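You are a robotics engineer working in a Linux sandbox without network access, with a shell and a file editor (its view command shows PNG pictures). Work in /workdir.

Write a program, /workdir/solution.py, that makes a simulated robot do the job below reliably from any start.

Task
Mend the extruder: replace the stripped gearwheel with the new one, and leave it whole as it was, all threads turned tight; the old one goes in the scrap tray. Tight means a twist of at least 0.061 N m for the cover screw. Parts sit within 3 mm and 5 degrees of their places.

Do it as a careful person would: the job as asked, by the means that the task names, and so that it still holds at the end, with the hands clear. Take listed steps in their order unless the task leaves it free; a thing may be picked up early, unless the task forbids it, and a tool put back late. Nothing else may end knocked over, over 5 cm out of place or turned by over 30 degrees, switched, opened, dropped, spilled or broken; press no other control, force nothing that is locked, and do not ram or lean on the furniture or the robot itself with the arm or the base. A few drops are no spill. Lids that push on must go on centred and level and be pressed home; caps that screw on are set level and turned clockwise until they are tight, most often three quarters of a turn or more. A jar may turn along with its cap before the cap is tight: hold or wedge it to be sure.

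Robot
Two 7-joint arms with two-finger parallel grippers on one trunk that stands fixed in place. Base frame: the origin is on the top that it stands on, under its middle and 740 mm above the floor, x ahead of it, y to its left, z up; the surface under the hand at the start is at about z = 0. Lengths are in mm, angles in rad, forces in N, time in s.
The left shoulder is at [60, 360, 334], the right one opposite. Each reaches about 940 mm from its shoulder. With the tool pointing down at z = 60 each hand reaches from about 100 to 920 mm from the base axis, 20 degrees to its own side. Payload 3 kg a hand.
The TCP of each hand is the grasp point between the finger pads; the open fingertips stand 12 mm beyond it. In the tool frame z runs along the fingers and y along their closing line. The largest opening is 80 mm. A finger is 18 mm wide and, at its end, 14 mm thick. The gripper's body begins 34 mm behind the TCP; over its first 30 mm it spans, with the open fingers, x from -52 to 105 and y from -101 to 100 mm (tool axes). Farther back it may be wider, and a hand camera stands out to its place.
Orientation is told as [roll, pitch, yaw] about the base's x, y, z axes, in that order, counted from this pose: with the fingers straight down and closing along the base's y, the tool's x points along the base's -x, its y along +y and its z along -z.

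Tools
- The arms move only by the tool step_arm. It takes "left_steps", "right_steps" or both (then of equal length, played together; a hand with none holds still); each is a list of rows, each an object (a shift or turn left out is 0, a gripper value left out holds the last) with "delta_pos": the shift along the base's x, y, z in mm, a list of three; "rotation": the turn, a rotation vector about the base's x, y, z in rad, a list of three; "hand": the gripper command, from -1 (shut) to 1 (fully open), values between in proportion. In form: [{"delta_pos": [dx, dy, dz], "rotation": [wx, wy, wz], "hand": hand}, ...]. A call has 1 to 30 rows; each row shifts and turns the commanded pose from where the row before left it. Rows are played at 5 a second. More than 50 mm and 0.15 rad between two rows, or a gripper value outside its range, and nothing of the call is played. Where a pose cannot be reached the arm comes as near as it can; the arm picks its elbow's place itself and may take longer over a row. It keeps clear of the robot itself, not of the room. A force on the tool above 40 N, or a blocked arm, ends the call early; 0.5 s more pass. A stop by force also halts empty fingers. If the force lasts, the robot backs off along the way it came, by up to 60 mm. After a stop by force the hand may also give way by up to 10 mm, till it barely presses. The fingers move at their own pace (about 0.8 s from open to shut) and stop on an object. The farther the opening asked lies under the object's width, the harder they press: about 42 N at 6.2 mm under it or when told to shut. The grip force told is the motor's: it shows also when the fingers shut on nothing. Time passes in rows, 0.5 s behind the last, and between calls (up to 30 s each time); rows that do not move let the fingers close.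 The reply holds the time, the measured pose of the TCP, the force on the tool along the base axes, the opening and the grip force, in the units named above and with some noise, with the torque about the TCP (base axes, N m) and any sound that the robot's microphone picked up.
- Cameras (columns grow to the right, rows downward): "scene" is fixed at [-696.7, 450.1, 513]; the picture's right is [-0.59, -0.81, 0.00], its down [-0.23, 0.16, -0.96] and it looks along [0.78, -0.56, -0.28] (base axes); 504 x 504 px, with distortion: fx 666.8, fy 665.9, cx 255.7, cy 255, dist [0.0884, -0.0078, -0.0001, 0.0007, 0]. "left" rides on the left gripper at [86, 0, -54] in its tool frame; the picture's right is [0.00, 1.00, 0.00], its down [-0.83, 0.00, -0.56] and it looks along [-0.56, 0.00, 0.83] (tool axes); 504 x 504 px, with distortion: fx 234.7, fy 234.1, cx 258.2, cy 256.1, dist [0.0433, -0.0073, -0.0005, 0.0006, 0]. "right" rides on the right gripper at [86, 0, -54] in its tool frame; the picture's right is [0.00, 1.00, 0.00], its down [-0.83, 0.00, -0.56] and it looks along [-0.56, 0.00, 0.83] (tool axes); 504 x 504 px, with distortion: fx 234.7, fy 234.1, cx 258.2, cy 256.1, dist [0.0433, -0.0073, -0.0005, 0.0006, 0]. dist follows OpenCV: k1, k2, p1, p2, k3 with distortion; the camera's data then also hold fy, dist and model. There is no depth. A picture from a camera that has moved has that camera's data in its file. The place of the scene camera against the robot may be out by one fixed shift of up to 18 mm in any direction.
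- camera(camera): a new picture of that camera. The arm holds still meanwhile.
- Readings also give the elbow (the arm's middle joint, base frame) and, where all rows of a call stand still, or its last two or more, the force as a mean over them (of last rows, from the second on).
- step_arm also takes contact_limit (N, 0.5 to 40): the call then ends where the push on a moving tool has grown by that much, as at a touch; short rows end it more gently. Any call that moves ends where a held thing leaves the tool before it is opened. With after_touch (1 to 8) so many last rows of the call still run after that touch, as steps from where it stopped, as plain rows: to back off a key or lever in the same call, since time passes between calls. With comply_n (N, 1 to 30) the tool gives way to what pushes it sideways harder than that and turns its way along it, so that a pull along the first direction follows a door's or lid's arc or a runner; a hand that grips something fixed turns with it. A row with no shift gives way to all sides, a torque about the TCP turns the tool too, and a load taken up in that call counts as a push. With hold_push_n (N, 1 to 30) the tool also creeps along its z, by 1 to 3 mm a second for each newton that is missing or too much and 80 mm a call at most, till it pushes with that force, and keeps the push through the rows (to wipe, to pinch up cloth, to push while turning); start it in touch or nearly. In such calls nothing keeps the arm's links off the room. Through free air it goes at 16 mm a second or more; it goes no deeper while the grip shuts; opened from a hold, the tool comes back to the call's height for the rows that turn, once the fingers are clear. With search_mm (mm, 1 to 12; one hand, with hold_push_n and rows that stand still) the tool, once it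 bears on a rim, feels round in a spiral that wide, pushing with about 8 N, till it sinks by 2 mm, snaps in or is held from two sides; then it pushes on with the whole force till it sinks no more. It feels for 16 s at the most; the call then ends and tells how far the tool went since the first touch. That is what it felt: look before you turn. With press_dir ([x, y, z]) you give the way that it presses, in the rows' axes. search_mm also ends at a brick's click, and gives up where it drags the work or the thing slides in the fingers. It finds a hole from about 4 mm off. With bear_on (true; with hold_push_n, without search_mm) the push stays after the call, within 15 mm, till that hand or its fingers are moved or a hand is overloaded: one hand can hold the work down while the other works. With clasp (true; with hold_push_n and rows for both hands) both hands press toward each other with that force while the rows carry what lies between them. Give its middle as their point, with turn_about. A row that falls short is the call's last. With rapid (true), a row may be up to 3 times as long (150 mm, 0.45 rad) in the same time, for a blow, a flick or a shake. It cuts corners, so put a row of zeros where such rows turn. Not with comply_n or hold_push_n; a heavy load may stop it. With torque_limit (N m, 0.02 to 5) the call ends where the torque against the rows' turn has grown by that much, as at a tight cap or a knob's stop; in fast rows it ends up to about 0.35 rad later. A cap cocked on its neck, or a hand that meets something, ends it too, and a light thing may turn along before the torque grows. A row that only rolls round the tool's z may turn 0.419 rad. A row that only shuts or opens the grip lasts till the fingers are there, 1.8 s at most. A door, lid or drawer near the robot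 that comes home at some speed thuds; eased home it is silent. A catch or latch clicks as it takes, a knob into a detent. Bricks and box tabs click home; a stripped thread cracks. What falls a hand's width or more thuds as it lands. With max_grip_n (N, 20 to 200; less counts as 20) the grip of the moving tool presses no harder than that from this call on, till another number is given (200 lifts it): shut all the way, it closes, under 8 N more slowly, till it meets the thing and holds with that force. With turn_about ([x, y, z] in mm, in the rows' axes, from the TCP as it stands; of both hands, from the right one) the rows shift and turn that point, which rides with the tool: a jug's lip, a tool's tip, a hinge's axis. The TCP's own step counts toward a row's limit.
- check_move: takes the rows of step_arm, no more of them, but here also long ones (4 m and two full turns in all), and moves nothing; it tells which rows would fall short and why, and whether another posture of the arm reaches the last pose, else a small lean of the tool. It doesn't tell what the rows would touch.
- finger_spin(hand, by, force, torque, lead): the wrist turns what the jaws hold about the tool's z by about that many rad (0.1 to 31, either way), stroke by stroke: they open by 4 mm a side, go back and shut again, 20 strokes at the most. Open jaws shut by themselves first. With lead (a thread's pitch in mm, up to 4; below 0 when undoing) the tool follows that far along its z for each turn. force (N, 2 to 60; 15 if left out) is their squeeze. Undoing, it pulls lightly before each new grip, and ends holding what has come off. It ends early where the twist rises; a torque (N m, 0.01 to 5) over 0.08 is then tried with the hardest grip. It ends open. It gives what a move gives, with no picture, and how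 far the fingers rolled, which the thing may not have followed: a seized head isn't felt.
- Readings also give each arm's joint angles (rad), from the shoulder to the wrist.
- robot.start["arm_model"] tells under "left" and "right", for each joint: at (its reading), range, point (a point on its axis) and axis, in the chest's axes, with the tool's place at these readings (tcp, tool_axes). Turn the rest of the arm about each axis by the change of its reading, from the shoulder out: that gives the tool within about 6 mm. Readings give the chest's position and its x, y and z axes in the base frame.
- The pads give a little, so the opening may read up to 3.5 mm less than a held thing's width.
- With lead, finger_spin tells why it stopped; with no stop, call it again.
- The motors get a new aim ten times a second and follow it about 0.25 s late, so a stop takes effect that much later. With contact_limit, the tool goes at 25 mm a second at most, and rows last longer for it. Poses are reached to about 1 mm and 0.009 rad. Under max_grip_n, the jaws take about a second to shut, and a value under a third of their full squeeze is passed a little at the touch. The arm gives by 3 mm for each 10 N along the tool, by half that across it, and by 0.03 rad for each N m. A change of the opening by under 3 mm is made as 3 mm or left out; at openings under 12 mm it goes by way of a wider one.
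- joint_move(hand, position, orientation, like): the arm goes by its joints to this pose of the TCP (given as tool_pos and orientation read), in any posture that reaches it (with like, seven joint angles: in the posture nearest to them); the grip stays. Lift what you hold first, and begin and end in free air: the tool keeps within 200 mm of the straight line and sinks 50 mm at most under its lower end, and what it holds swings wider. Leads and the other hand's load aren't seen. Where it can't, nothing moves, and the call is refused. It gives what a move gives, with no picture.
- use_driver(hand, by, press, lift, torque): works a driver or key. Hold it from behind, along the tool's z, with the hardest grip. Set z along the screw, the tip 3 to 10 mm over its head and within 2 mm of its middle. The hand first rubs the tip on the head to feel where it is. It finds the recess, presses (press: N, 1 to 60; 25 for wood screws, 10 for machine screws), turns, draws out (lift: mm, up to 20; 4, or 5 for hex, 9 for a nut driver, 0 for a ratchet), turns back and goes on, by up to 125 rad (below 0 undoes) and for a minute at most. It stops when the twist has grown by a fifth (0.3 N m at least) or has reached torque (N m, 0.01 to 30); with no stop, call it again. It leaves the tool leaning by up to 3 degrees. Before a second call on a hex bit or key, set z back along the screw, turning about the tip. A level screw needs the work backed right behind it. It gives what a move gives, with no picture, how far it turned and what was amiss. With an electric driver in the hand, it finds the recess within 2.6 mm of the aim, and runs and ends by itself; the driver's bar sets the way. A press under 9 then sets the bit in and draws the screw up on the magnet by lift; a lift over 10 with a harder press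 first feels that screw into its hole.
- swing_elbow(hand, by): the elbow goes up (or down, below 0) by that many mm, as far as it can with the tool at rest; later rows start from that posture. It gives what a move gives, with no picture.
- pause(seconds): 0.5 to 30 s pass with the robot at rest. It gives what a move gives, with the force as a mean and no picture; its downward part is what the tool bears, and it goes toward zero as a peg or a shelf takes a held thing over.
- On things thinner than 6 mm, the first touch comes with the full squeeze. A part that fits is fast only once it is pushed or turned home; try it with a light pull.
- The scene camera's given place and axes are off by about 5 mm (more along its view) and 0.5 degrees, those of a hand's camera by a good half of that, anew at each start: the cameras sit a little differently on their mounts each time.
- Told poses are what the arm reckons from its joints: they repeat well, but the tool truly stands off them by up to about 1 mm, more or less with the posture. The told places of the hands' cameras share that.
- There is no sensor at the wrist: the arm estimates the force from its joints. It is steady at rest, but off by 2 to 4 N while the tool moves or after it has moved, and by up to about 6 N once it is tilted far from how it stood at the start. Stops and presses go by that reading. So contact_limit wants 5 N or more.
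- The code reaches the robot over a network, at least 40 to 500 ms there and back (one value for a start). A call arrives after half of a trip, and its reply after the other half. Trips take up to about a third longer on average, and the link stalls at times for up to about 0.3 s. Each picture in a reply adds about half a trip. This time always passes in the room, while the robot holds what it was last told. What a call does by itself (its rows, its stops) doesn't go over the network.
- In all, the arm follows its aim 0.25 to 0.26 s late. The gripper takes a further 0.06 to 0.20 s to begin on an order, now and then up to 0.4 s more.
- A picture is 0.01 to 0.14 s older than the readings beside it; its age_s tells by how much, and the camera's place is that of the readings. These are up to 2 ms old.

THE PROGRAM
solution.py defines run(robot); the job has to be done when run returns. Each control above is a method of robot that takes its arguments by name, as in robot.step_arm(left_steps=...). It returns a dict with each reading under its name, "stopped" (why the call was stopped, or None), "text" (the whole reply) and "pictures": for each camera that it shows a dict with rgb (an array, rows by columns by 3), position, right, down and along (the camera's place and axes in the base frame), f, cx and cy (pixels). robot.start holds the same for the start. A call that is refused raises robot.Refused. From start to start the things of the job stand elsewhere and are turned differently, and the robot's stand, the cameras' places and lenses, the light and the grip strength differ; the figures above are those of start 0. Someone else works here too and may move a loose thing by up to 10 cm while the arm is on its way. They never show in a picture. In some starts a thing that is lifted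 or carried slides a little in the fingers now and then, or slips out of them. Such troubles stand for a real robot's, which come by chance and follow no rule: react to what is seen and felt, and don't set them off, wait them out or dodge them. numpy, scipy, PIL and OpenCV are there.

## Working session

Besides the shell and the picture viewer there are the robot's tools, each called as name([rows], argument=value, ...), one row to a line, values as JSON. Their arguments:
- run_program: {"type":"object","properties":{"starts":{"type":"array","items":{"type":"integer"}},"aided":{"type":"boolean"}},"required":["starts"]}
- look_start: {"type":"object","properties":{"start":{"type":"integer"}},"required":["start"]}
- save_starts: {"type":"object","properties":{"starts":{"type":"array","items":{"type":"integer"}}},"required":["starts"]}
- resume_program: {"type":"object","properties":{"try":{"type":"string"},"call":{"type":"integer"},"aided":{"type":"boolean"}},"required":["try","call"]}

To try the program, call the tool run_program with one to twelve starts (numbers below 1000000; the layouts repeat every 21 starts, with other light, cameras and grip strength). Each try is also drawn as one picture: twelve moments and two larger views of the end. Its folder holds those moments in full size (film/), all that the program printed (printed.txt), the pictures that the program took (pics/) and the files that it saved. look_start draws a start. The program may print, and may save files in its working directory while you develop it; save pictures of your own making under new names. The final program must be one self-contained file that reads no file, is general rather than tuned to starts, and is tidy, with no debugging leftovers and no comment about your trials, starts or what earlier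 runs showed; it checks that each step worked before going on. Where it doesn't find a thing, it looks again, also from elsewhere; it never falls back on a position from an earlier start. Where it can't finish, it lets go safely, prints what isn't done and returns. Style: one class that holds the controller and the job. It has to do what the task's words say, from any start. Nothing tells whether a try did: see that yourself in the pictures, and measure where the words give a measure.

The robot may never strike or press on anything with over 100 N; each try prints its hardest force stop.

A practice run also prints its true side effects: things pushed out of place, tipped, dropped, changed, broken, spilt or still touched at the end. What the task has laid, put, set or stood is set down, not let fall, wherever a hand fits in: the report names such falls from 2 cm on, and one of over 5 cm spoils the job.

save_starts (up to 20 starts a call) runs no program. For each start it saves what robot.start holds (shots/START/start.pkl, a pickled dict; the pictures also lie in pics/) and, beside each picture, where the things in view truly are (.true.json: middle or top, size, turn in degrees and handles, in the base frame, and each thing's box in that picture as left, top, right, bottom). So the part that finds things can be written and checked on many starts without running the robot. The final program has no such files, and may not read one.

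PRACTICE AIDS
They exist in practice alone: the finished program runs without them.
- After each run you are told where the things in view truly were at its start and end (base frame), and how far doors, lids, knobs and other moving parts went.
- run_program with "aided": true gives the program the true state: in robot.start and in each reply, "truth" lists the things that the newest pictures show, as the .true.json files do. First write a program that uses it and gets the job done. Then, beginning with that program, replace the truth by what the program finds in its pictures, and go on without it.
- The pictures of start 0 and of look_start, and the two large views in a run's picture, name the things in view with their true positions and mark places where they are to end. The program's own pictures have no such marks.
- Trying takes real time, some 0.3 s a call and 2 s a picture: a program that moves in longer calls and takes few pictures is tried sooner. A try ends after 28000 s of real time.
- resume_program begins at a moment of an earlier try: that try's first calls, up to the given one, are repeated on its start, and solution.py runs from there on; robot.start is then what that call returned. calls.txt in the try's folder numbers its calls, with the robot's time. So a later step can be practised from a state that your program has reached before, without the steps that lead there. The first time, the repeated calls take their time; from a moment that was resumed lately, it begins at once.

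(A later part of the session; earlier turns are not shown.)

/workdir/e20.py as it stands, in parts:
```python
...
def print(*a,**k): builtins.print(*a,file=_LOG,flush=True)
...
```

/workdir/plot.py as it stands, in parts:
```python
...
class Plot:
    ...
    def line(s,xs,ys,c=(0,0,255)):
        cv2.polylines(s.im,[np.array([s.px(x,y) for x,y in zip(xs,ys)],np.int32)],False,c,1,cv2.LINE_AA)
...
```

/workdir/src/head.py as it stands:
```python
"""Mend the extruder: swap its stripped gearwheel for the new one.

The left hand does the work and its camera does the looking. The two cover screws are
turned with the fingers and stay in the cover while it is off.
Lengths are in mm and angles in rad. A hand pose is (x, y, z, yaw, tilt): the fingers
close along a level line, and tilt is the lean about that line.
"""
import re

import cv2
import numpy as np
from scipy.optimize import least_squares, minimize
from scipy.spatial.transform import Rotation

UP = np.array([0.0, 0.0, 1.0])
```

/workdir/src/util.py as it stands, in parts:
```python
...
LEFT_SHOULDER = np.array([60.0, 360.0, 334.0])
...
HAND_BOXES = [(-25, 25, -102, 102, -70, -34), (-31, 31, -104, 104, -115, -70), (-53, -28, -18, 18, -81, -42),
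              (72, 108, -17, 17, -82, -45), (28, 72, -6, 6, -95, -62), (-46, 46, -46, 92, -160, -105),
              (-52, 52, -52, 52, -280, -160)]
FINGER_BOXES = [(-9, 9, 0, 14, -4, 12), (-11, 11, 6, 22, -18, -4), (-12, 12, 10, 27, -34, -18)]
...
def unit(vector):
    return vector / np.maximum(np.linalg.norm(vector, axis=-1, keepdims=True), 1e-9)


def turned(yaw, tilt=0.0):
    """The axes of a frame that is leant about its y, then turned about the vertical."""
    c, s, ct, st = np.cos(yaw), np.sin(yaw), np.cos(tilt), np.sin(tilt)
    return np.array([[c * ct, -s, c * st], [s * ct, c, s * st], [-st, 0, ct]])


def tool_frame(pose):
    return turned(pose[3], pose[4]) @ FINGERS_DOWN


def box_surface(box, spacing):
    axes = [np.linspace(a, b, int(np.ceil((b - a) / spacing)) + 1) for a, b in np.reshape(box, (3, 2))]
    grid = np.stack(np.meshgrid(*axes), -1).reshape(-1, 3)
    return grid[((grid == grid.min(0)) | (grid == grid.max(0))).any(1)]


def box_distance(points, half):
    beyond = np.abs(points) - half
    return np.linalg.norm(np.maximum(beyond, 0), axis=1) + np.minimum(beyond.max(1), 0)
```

View /workdir/tmp/m.png

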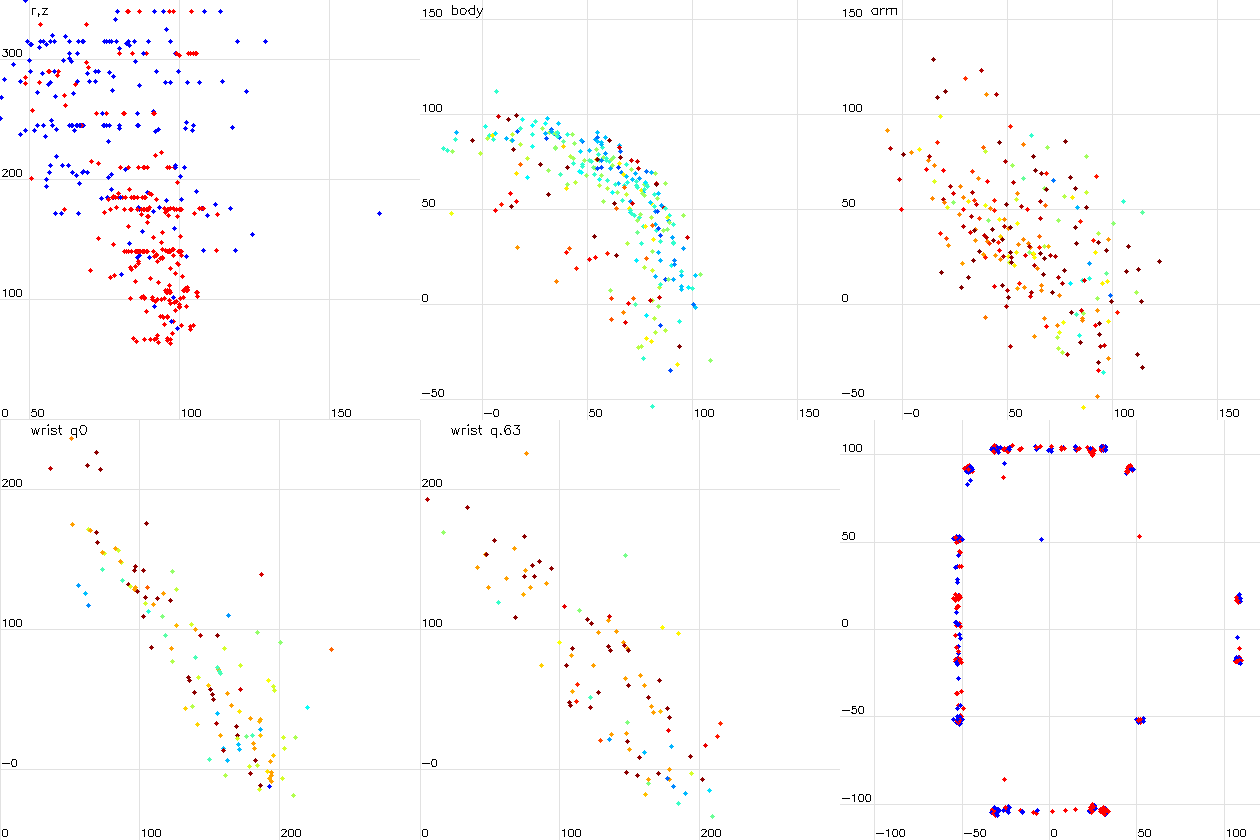

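```bash
cd /workdir && cat > tmp/an3.py <<'EOF'
import pickle,sys
import numpy as np
exec(open('src/head.py').read()); exec(open('src/util.py').read())
sys.path.insert(0,'.'); from plot import *
D=pickle.load(open('tmp/bd.pkl','rb'))
P=np.array([(a+b)/2 for a,b,q,i in D]); Q=np.array([q for a,b,q,i in D]); ISB=np.array([d[3] for d in D])
F=np.array([tool_frame(p) for p in P]); N=len(P)
W0=P[:,:3]-207*F[:,:,2]
S=LEFT_SHOULDER
d=np.linalg.norm(W0-S,axis=1)-80
h=np.sqrt(np.maximum(326**2-(d*0.44)**2,60**2))
E=S+0.44*(W0-S)+h[:,None]*UP
inw=E-W0; inw=unit(inw-(inw*F[:,:,2]).sum(1)[:,None]*F[:,:,2]); W=W0+88*inw; ax6=np.cross(F[:,:,2],inw); fore=unit(E-W)
def seg(p,a,b):
    ab=b-a; t=np.clip(((p-a[:,None])*ab[:,None]).sum(-1)/(ab*ab).sum(-1)[:,None],0,1)
    return np.linalg.norm(p-a[:,None]-t[...,None]*ab[:,None],axis=-1)
B=np.array([60,-360,0.]); j2=np.c_[-np.sin(Q[:,0]),np.cos(Q[:,0]),0*Q[:,0]]; fw=np.c_[np.cos(Q[:,0]),np.sin(Q[:,0]),0*Q[:,0]]
names='py pz1 pz2 pr cx cz cr bx bz br lx ly lz lr z1 r1 z2 r2 wa wb wr  a za b s1 s2 c f1 f2 fr'.split()
x0=np.array([75,60,90,30, 90,62,25, -35,62,22, 0,50,130,45, 150,55,250,55, 30,-30,65, 92,70,80,60,-60,80, 80,60,60.])
def model(x,detail=False):
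    v=dict(zip(names,x)); L=[];R=[]
    for y in np.linspace(-1,1,7):
        for z in(v['pz1'],v['pz2']): L.append([0,y*v['py'],-z]); R.append(v['pr'])
    L+=[[v['cx'],0,-v['cz']],[v['bx'],0,-v['bz']],[v['lx'],v['ly'],-v['lz']],[0,0,-v['z1']],[0,0,-(v['z1']+v['z2'])/2],[0,0,-v['z2']]]; R+=[v['cr'],v['br'],v['lr'],v['r1'],(v['r1']+v['r2'])/2,v['r2']]
    C=np.einsum('nij,kj->nki',F,np.array(L))+P[:,None,:3]
    C=np.concatenate([C,(W+v['wa']*ax6)[:,None],(W+v['wb']*ax6)[:,None],(W+v['f1']*fore+v['f2']*ax6)[:,None]],1); R=np.array(R+[v['wr'],v['wr'],v['fr']])
    o=np.ones((N,1))
    G=np.stack([seg(C,o*B,o*(B+v['za']*UP))-v['a'],seg(C,o*B,o*(B+334*UP))-v['b'],seg(C,B+334*UP+v['s1']*j2,B+334*UP+v['s2']*j2)-v['c'],seg(C,o*(B+334*UP),B+334*UP+300*(UP*0.95-0.31*fw))-v['b']],-1)-R[None,:,None]
    if detail: return G.reshape(N,-1).min(1),np.unravel_index(G.reshape(N,-1).argmin(1),G.shape[1:])
    return -2*np.log(np.exp(-G/2).sum((1,2)))
r=least_squares(lambda x:np.r_[model(x),(x-x0)*0.15],x0,loss='soft_l1',f_scale=5)
print(dict(zip(names,r.x.round().astype(int).tolist())))
g,(k,j)=model(r.x,True); print('pct',np.percentile(g,[1,5,25,50,75,95,99]).round(1))
import collections
for key,n in sorted(collections.Counter(zip(k.tolist(),j.tolist())).items()):
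    m=(k==key[0])&(j==key[1]); print(key,n,'body',ISB[m].sum(),g[m].mean().round(1),g[m].std().round(1),end=' | ')
EOF
python3 tmp/an3.py
```

```text
{'py': 82, 'pz1': 57, 'pz2': 92, 'pr': 20, 'cx': 93, 'cz': 65, 'cr': 15, 'bx': 7, 'bz': 57, 'br': 58, 'lx': 4, 'ly': 46, 'lz': 116, 'lr': 44, 'z1': 112, 'r1': 45, 'z2': 234, 'r2': 48, 'wa': 30, 'wb': -33, 'wr': 61, 'a': 105, 'za': 107, 'b': 46, 's1': 62, 's2': -79, 'c': 74, 'f1': 80, 'f2': 60, 'fr': 60}
pct [-10.8  -7.8  -3.5   0.4   4.   10.7  16.6]
(0, 0) 94 body 70 0.9 5.1 | (1, 0) 11 body 9 -2.4 3.6 | (1, 2) 26 body 0 1.0 5.6 | (12, 0) 98 body 72 2.3 13.0 | (13, 0) 9 body 8 -2.4 5.1 | (13, 2) 11 body 0 1.0 4.0 | (14, 0) 28 body 22 0.6 3.8 | (14, 2) 6 body 0 -2.3 4.5 | (15, 0) 81 body 67 1.6 11.9 | (15, 2) 1 body 0 13.8 0.0 | (16, 0) 24 body 20 0.3 4.0 | (16, 2) 24 body 0 0.0 5.3 | (17, 0) 2 body 2 2.5 3.4 | (17, 2) 11 body 0 -0.1 4.3 | (18, 0) 3 body 3 2.5 2.9 | (19, 0) 1 body 1 -0.9 0.0 | (19, 2) 29 body 1 0.1 5.8 | (21, 2) 52 body 6 0.5 7.6 | 
```

```bash
cd /workdir && cat > tmp/pj.py <<'EOF'
import pickle,sys,cv2,numpy as np
def proj(p,X):
    X=np.asarray(X,float)-p['position']; R=np.array([p['right'],p['down'],p['along']]); c=X@R.T
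    x,y=c[...,0]/c[...,2],c[...,1]/c[...,2]; k1,k2,p1,p2,k3=p['dist']; r2=x*x+y*y; f=1+k1*r2+k2*r2*r2
    return np.stack([p['f']*(x*f+2*p1*x*y+p2*(r2+2*x*x))+p['cx'],p['fy']*(y*f+p1*(r2+2*y*y)+2*p2*x*y)+p['cy']],-1)
def side(p,c,half=40,z=(-10,170),s=4):
    c=np.array([c[0],c[1],0.]); d=c-p['position']; d[2]=0; d/=np.linalg.norm(d); u=np.array([d[1],-d[0],0])
    U,Z=np.meshgrid(np.arange(-half,half,1/s),np.arange(z[1],z[0],-1/s))
    uv=proj(p,c+U[...,None]*u+Z[...,None]*[0,0,1]).astype(np.float32)
    im=cv2.remap(p['rgb'][...,::-1].copy(),uv[...,0],uv[...,1],cv2.INTER_CUBIC)
    for zz in range(0,z[1],10): cv2.putText(im,str(zz),(0,int((z[1]-zz)*s)),0,0.35,(0,255,255)); cv2.line(im,(22,int((z[1]-zz)*s)),(40,int((z[1]-zz)*s)),(0,255,255))
    return im
if __name__=='__main__':
    ims=[]
    for f in['runs/008_start34/gear.pkl','runs/008_start36/gear.pkl','runs/008_start38/over1.pkl','runs/008_start38/gear.pkl']:
        p,d=pickle.load(open(f,'rb')); c=[t for t in d['truth'] if t['name']=='red hex driver'][0]['centre']; ims.append(side(p,c)); print(p['position'],c)
    cv2.imwrite('tmp/m.png',np.hstack(ims))
EOF
python3 tmp/pj.py; python3 - <<'EOF'
import glob,json
for n in range(20):
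    T={}
    for f in glob.glob(f'/workdir/shots/{n}/**/*.true.json',recursive=True):
        j=json.load(open(f)); j=j if isinstance(j,list) else j.get('things',j)
        for t in j: T[t['name']]=t
    g=lambda k:(T[k]['centre'][:2]+[T[k]['yaw']]) if k in T else None
    print(n,g('extruder body'),g('gearwheel'),g('red hex driver'),g('tool stand'),g('extruder leaflet'))
EOF
```

```text
[ 178.1 -278.1  274.2] [301.0, -419.0, 78.0]
[ 167.7 -266.2  274.2] [268.0, -420.0, 78.0]
[ 237.2 -179.9  465.4] [226.0, -426.0, 78.0]
[ 158.5 -254.9  273.6] [226.0, -426.0, 78.0]
0 [253.0, -305.0, -90.0] [137.0, -228.0, -177.0] None None [467.0, -303.0, -84.0]
1 [253.0, -155.0, -90.0] [337.0, -282.0, -37.0] [237.0, -366.0, -105.0] [217.0, -313.0, -105.0] [476.0, -183.0, -88.0]
2 [253.0, -405.0, -90.0] [339.0, -247.0, 176.0] [204.0, -612.0, -70.0] [157.0, -580.0, -70.0] [475.0, -424.0, -92.0]
3 None [39.0, -180.0, 84.0] [265.0, -379.0, -85.0] [227.0, -336.0, -85.0] [450.0, -171.0, -87.0]
4 None [314.0, -334.0, 3.0] [256.0, -420.0, -90.0] [223.0, -374.0, -90.0] [499.0, -224.0, -76.0]
5 [253.0, -205.0, -90.0] [149.0, -101.0, 83.0] [220.0, -423.0, -115.0] [210.0, -368.0, -115.0] [443.0, -240.0, -97.0]
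6 [253.0, -205.0, -90.0] [318.0, -357.0, 18.0] [270.0, -441.0, -88.0] [235.0, -396.0, -88.0] [478.0, -230.0, -84.0]
7 [253.0, -155.0, -90.0] [141.0, -220.0, -106.0] [319.0, -387.0, -88.0] [285.0, -342.0, -88.0] [490.0, -153.0, -91.0]
8 [253.0, -205.0, -90.0] [319.0, -366.0, -69.0] [247.0, -417.0, -77.0] [204.0, -380.0, -77.0] [471.0, -216.0, -89.0]
9 None [282.0, -164.0, -180.0] [229.0, -364.0, -85.0] [192.0, -321.0, -85.0] [421.0, -198.0, -90.0]
10 None [119.0, -107.0, -108.0] [238.0, -429.0, -101.0] [214.0, -378.0, -101.0] [475.0, -227.0, -101.0]
11 [253.0, -205.0, -90.0] [279.0, -309.0, 27.0] [237.0, -438.0, -87.0] [201.0, -394.0, -87.0] [475.0, -199.0, -96.0]
12 [253.0, -205.0, -90.0] [346.0, -366.0, -31.0] [241.0, -405.0, -70.0] [194.0, -373.0, -70.0] [507.0, -207.0, -99.0]
13 None [247.0, -417.0, 91.0] [301.0, -419.0, -93.0] [269.0, -372.0, -93.0] [505.0, -207.0, -85.0]
14 None [283.0, -363.0, -114.0] [248.0, -417.0, -109.0] [231.0, -363.0, -109.0] [499.0, -216.0, -101.0]
15 [253.0, -205.0, -90.0] [223.0, -365.0, -156.0] [268.0, -420.0, -80.0] [226.0, -381.0, -80.0] [502.0, -215.0, -91.0]
16 [253.0, -305.0, -90.0] [251.0, -416.0, -156.0] [183.0, -527.0, -97.0] [155.0, -477.0, -97.0] [503.0, -312.0, -102.0]
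17 [253.0, -205.0, -90.0] [210.0, -315.0, -82.0] [226.0, -426.0, -120.0] [220.0, -369.0, -120.0] [458.0, -232.0, -94.0]
18 [253.0, -205.0, -90.0] [306.0, -350.0, -165.0] [224.0, -420.0, -91.0] [191.0, -374.0, -91.0] [497.0, -217.0, -100.0]
19 [253.0, -305.0, -90.0] [315.0, -410.0, -10.0] [204.0, -519.0, -104.0] [183.0, -466.0, -104.0] [474.0, -306.0, -88.0]
```

View /workdir/tmp/m.png

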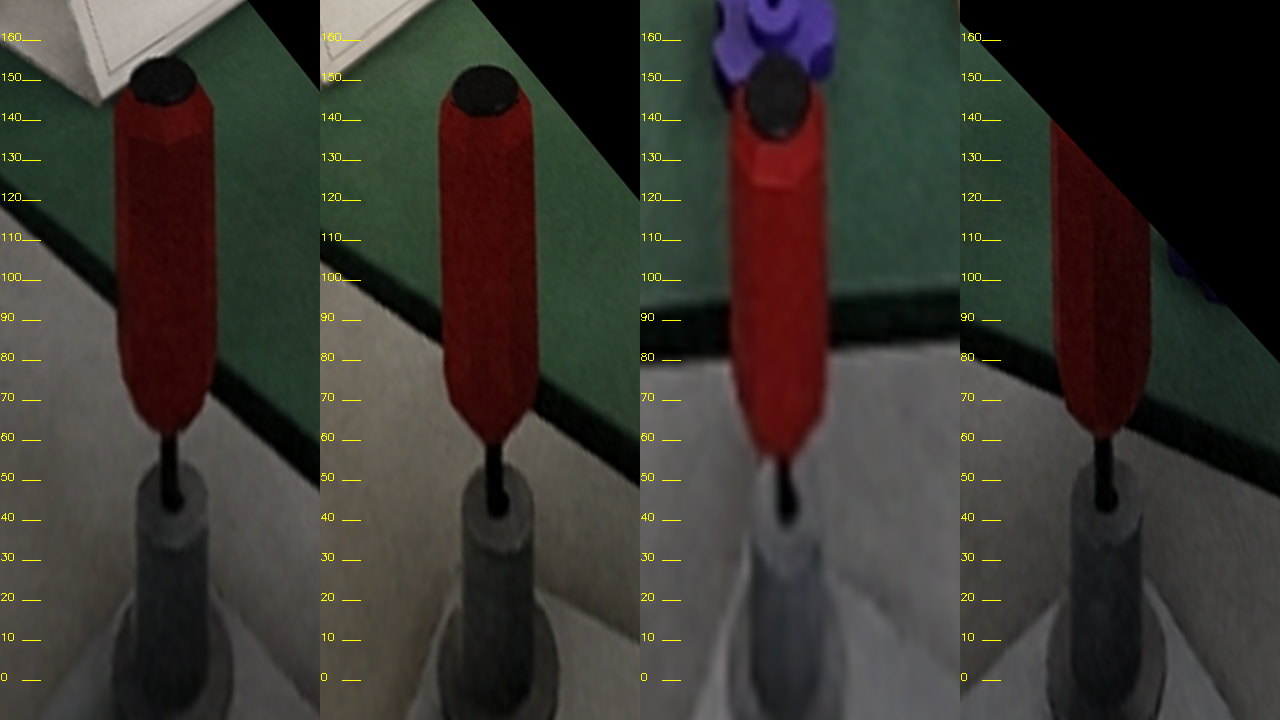

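```bash
cd /workdir && cat > cov.py <<'EOF'
import sys,numpy as np
exec(open('src/head.py').read()); exec(open('src/util.py').read())
LAY={0:[(253,-305),(137,-228,0),(205,-515),(467,-303,-84)],1:[(253,-155),(337,-282,0),(237,-366),(476,-183,-88)],2:[(253,-405),(339,-247,0),(204,-612),(475,-424,-92)],
3:[(203,-155),(39,-180,0),(265,-379),(450,-171,-87)],4:[(253,-205),(314,-334,0),(256,-420),(499,-224,-76)],5:[(253,-205),(149,-101,0),(220,-423),(443,-240,-97)],
6:[(253,-205),(318,-357,0),(270,-441),(478,-230,-84)],7:[(253,-155),(141,-220,0),(319,-387),(490,-153,-91)],8:[(253,-205),(319,-366,0),(247,-417),(471,-216,-89)],
9:[(203,-155),(282,-164,0),(229,-364),(421,-198,-90)],10:[(253,-205),(119,-107,0),(238,-429),(475,-227,-101)],11:[(253,-205),(279,-309,0),(237,-438),(475,-199,-96)],
12:[(253,-205),(346,-366,0),(241,-405),(507,-207,-99)],13:[(253,-205),(247,-417,4),(301,-419),(505,-207,-85)],14:[(253,-205),(283,-363,4),(248,-417),(499,-216,-101)],
15:[(253,-205),(223,-365,4),(268,-420),(502,-215,-91)],16:[(253,-305),(251,-416,0),(183,-527),(503,-312,-102)],17:[(253,-205),(210,-315,10),(226,-426),(458,-232,-94)],
18:[(253,-205),(306,-350,0),(224,-420),(497,-217,-100)],19:[(253,-305),(315,-410,0),(204,-519),(474,-306,-88)]}
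I3=np.eye(3)
def obst(e,d,l):
    a=np.radians(l[2]+90); A=turned(a,0.47); foot=np.array([l[0],l[1],0])-92*turned(a)[:,0]
    return {'ex':(np.array([*e,26.]),I3,np.array([21,36,27.]),0),'p1':(np.array([e[0],e[1]+27,60.]),I3,np.array([0,0,11.]),5),'p2':(np.array([e[0],e[1]-27,60.]),I3,np.array([0,0,11.]),5),
      'plate':(np.array([*e,2.5]),I3,np.array([50,65,2.5]),0),'tray':(np.array([e[0]-5,e[1]+150,13.]),I3,np.array([43,50,13.]),0),
      'drv':(np.array([*d,110.]),I3,np.array([0,0,30.]),12.5),'sock':(np.array([*d,30.]),I3,np.array([0,0,40.]),9),'leaf':(foot+A@[30,0,150],A,np.array([30,212,150.]),0),
      'blue':(np.array([e[0]+110,e[1]+295,75.]),I3,np.array([0,0,70.]),12.5)}
BODY=np.vstack([box_surface(b,10) for b in HAND_BOXES]); FING=np.vstack([box_surface(b,7) for b in FINGER_BOXES])
SPH=np.array([[0,y,-z,20] for y in np.linspace(-82,82,7) for z in(57,92)]+[[93,0,-65,15],[7,0,-57,58],[4,46,-116,44],[0,0,-112,45],[0,0,-173,46],[0,0,-234,48]],float)
def seg(p,a,b):
    ab=b-a; t=np.clip((p-a)@ab/(ab@ab),0,1); return np.linalg.norm(p-a-t[:,None]*ab,axis=1)
def wrist(p,F,S):
    W0=p-207*F[:,2]; d=np.linalg.norm(W0-S)-80; E=S+0.44*(W0-S)+np.sqrt(max(326**2-(d*0.44)**2,60**2))*UP
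    i=E-W0; i=unit(i-(i@F[:,2])*F[:,2]); return W0+88*i,np.cross(F[:,2],i)
def gaps(p,F,w,ob,q1s=(-0.4,0,0.4,0.8,1.2),hand='left'):
    S=LEFT_SHOULDER*[1,1 if hand=='left' else -1,1]; B=np.array([60,-360,0.])
    W,a6=wrist(p,F,S); C=np.vstack([SPH[:,:3]@F.T+p,W+30*a6,W-33*a6]); R=np.r_[SPH[:,3],61,61]
    if hand!='left': C=C[:-2]; R=R[:-2]
    g=(seg(C,B,B+107*UP)-105-R).min(); g=min(g,(seg(C,np.zeros(3),900*UP)-45-R).min())
    gs=max((seg(C,B+334*UP+62*j,B+334*UP-79*j)-74-R).min() for j in[np.array([-np.sin(q),np.cos(q),0]) for q in q1s])
    f=FING+[0,w/2,0]; pts=np.vstack([f,f*[1,-1,1],BODY])@F.T+p
    room=pts[2*len(f):,2].min()-3; who='table'
    for n,(c,A,h,r) in ob.items():
        v=box_distance((pts-c)@A,h).min()-r
        if hand=='left': v=min(v,(box_distance((C[-2:]-c)@A,h)-r-61).min())
        if v<room: room,who=v,n
    return room,min(g,gs),716-np.linalg.norm(W-S),who
def grasp(g,yaw,tilt):
    F=tool_frame([0,0,0,yaw,tilt]); low=12*np.cos(tilt)+9*abs(np.sin(tilt))
    k=min(abs(tilt)/0.6,1)
    u=F[:,2]*[1,1,0]
    return np.array([g[0],g[1],g[2]+8.5-1.5*k+low])-5*u,F
if __name__=='__main__':
    hand=sys.argv[1]
    for n in map(int,sys.argv[2:]):
        e,g,d,l=LAY[n]; ob=obst(e,d,l); res=[]
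        for tilt in np.arange(-0.5,0.91,0.1):
            for yaw in np.arange(-5.3,0.95,0.1):
                p,F=grasp(g,yaw,tilt); r,s,re,who=gaps(p,F,36,ob,hand=hand)
                if r>2 and s>-8 and re>0: res.append((min(r,s+5,re+5),round(yaw,1),round(tilt,1),round(r),round(s),round(re),who))
        res.sort(reverse=True); out=[]
        for r in res:
            if all(abs(r[1]-o[1])>0.5 or abs(r[2]-o[2])>0.35 for o in out): out.append(r)
        print(n,len(res),' '.join(f'({o[1]},{o[2]}: room {o[3]} {o[6]} self {o[4]} re {o[5]})' for o in out[:3]),flush=True)
EOF
python3 cov.py left 0 1 2 3 4 6 7 8 9 11 12 13 14 15 16 17 18 19; echo; python3 cov.py right 13 14 15 16 17 19
```

```text
0 129 (-1.7,-0.3: room 18 ex self 13 re 246) (-2.6,-0.2: room 14 ex self 7 re 212) (-4.4,0.5: room 14 tray self 6 re 261)
1 120 (-0.0,-0.1: room 32 leaf self 74 re 103) (-3.9,0.7: room 13 leaf self 61 re 158) (-2.5,0.3: room 10 ex self 78 re 78)
2 154 (0.2,-0.1: room 25 blue self 84 re 130) (-0.4,-0.0: room 19 blue self 124 re 126) (-2.8,0.4: room 14 tray self 92 re 124)
3 81 (-1.0,0.2: room 39 ex self 12 re 218) (-1.6,0.2: room 41 ex self 10 re 211) (0.5,0.8: room 10 table self 12 re 269)
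4 259 (-1.9,-0.0: room 35 drv self 59 re 56) (-4.4,0.3: room 33 ex self 45 re 107) (-0.0,0.3: room 29 ex self 68 re 32)
6 199 (0.1,0.2: room 25 ex self 61 re 23) (-2.3,0.1: room 21 drv self 66 re 24) (-4.0,0.5: room 20 sock self 40 re 102)
7 127 (-2.0,-0.3: room 25 ex self 24 re 246) (0.2,0.4: room 21 ex self 11 re 201) (0.9,0.6: room 15 ex self 7 re 244)
8 39 (-0.0,0.1: room 22 drv self 54 re 18) (-2.4,0.1: room 8 leaf self 63 re 17) (-4.2,0.8: room 6 p1 self 29 re 94)
9 18 (-0.1,0.2: room 10 leaf self 128 re 203)
11 280 (-1.9,0.3: room 18 leaf self 16 re 40) (-4.2,-0.0: room 16 plate self 23 re 91) (-4.8,-0.0: room 15 leaf self 24 re 91)
12 42 (-0.2,-0.1: room 25 leaf self 69 re 26) (-2.7,0.3: room 8 leaf self 49 re 8) (0.7,-0.2: room 8 leaf self 69 re 2)
13 11 (-1.1,-0.3: room 3 drv self -3 re 48) (-3.6,0.1: room 2 drv self 4 re 10) (-4.2,0.3: room 4 drv self -5 re 47)
14 141 (0.1,0.4: room 21 drv self 46 re 18) (-4.4,0.3: room 17 drv self 11 re 91) (-2.4,-0.3: room 13 drv self 69 re 60)
15 26 (-5.3,0.7: room 15 p2 self 13 re 109) (0.9,0.7: room 12 drv self 21 re 103) (-2.2,-0.5: room 6 sock self 8 re 100)
16 80 (-4.3,0.1: room 16 ex self 10 re 16) (0.9,0.2: room 14 ex self 10 re 19) (-2.3,-0.1: room 15 ex self 9 re 8)
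17 47 (-2.7,-0.4: room 14 ex self 24 re 113) (-5.1,0.4: room 9 ex self 4 re 155) (0.7,0.6: room 8 ex self 7 re 135)
18 126 (-0.2,0.1: room 31 drv self 44 re 34) (-2.5,0.2: room 19 leaf self 44 re 31) (-4.3,0.5: room 17 leaf self 29 re 118)
19 73 (-3.6,0.3: room 22 plate self 24 re 21) (-0.3,-0.3: room 17 plate self 21 re 15) (-4.2,0.4: room 7 leaf self 38 re 49)

13 30 (-0.9,-0.3: room 11 drv self 2 re 528) (-1.8,0.9: room 7 table self 4 re 475) (-3.9,0.3: room 6 drv self 3 re 517)
14 151 (-0.0,0.5: room 21 drv self 56 re 455) (-4.4,0.3: room 17 drv self 11 re 531) (-4.5,0.7: room 16 drv self 11 re 507)
15 26 (-5.3,0.7: room 15 p2 self 13 re 497) (0.9,0.7: room 12 drv self 21 re 493) (-2.2,-0.5: room 6 sock self 8 re 532)
16 284 (-4.3,-0.0: room 20 drv self 21 re 562) (-1.4,0.3: room 18 p2 self 18 re 534) (-0.5,0.6: room 17 plate self 44 re 455)
17 47 (-2.7,-0.4: room 14 ex self 24 re 541) (-5.1,0.4: room 9 ex self 4 re 554) (0.7,0.6: room 8 ex self 7 re 501)
19 196 (-3.6,0.3: room 22 plate self 73 re 476) (-0.4,-0.0: room 18 plate self 50 re 514) (-0.3,-0.4: room 16 ex self 28 re 447)
```

```bash
cd /workdir && ls runs/019*/ runs/017*/ runs/016*/ | grep png | tr '\n' ' '; python3 mont.py tmp/m.png 3 1.6 crop=100,120,420,440 runs/019*/a0.png runs/019*/a1.png runs/019*/a3.png runs/019*/a4.png runs/019*/a5.png runs/019*/a6.png; cat mont.py
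```

```text
film.png gripped.png pre.png scene_up.png up100.png up115.png up84.png up90.png cov1.png down.png film.png in1.png in2.png in3.png in4.png in5.png open.png parked.png a0.png a1.png a2.png a3.png a4.png a5.png a6.png a7.png film.png import sys,cv2,numpy as np
# usage: mont.py out cols scale [crop=x0,y0,x1,y1] files...
out,cols,sc=sys.argv[1],int(sys.argv[2]),float(sys.argv[3]); fs=sys.argv[4:]
crop=None
if fs[0].startswith('crop='): crop=list(map(int,fs[0][5:].split(','))); fs=fs[1:]
ims=[]
for f in fs:
    im=cv2.imread(f)
    if crop: im=im[crop[1]:crop[3],crop[0]:crop[2]]
    im=cv2.resize(im,None,fx=sc,fy=sc,interpolation=cv2.INTER_CUBIC if sc>1 else cv2.INTER_AREA)
    cv2.putText(im,'/'.join(f.split('/')[-2:])[-40:],(3,14),0,0.45,(0,255,255),1)
    ims.append(im)
H=max(i.shape[0] for i in ims);W=max(i.shape[1] for i in ims)
ims=[cv2.copyMakeBorder(i,0,H-i.shape[0],0,W-i.shape[1],0) for i in ims]
while len(ims)%cols: ims.append(np.zeros_like(ims[0]))
cv2.imwrite(out,np.vstack([np.hstack(ims[i:i+cols]) for i in range(0,len(ims),cols)]))
```

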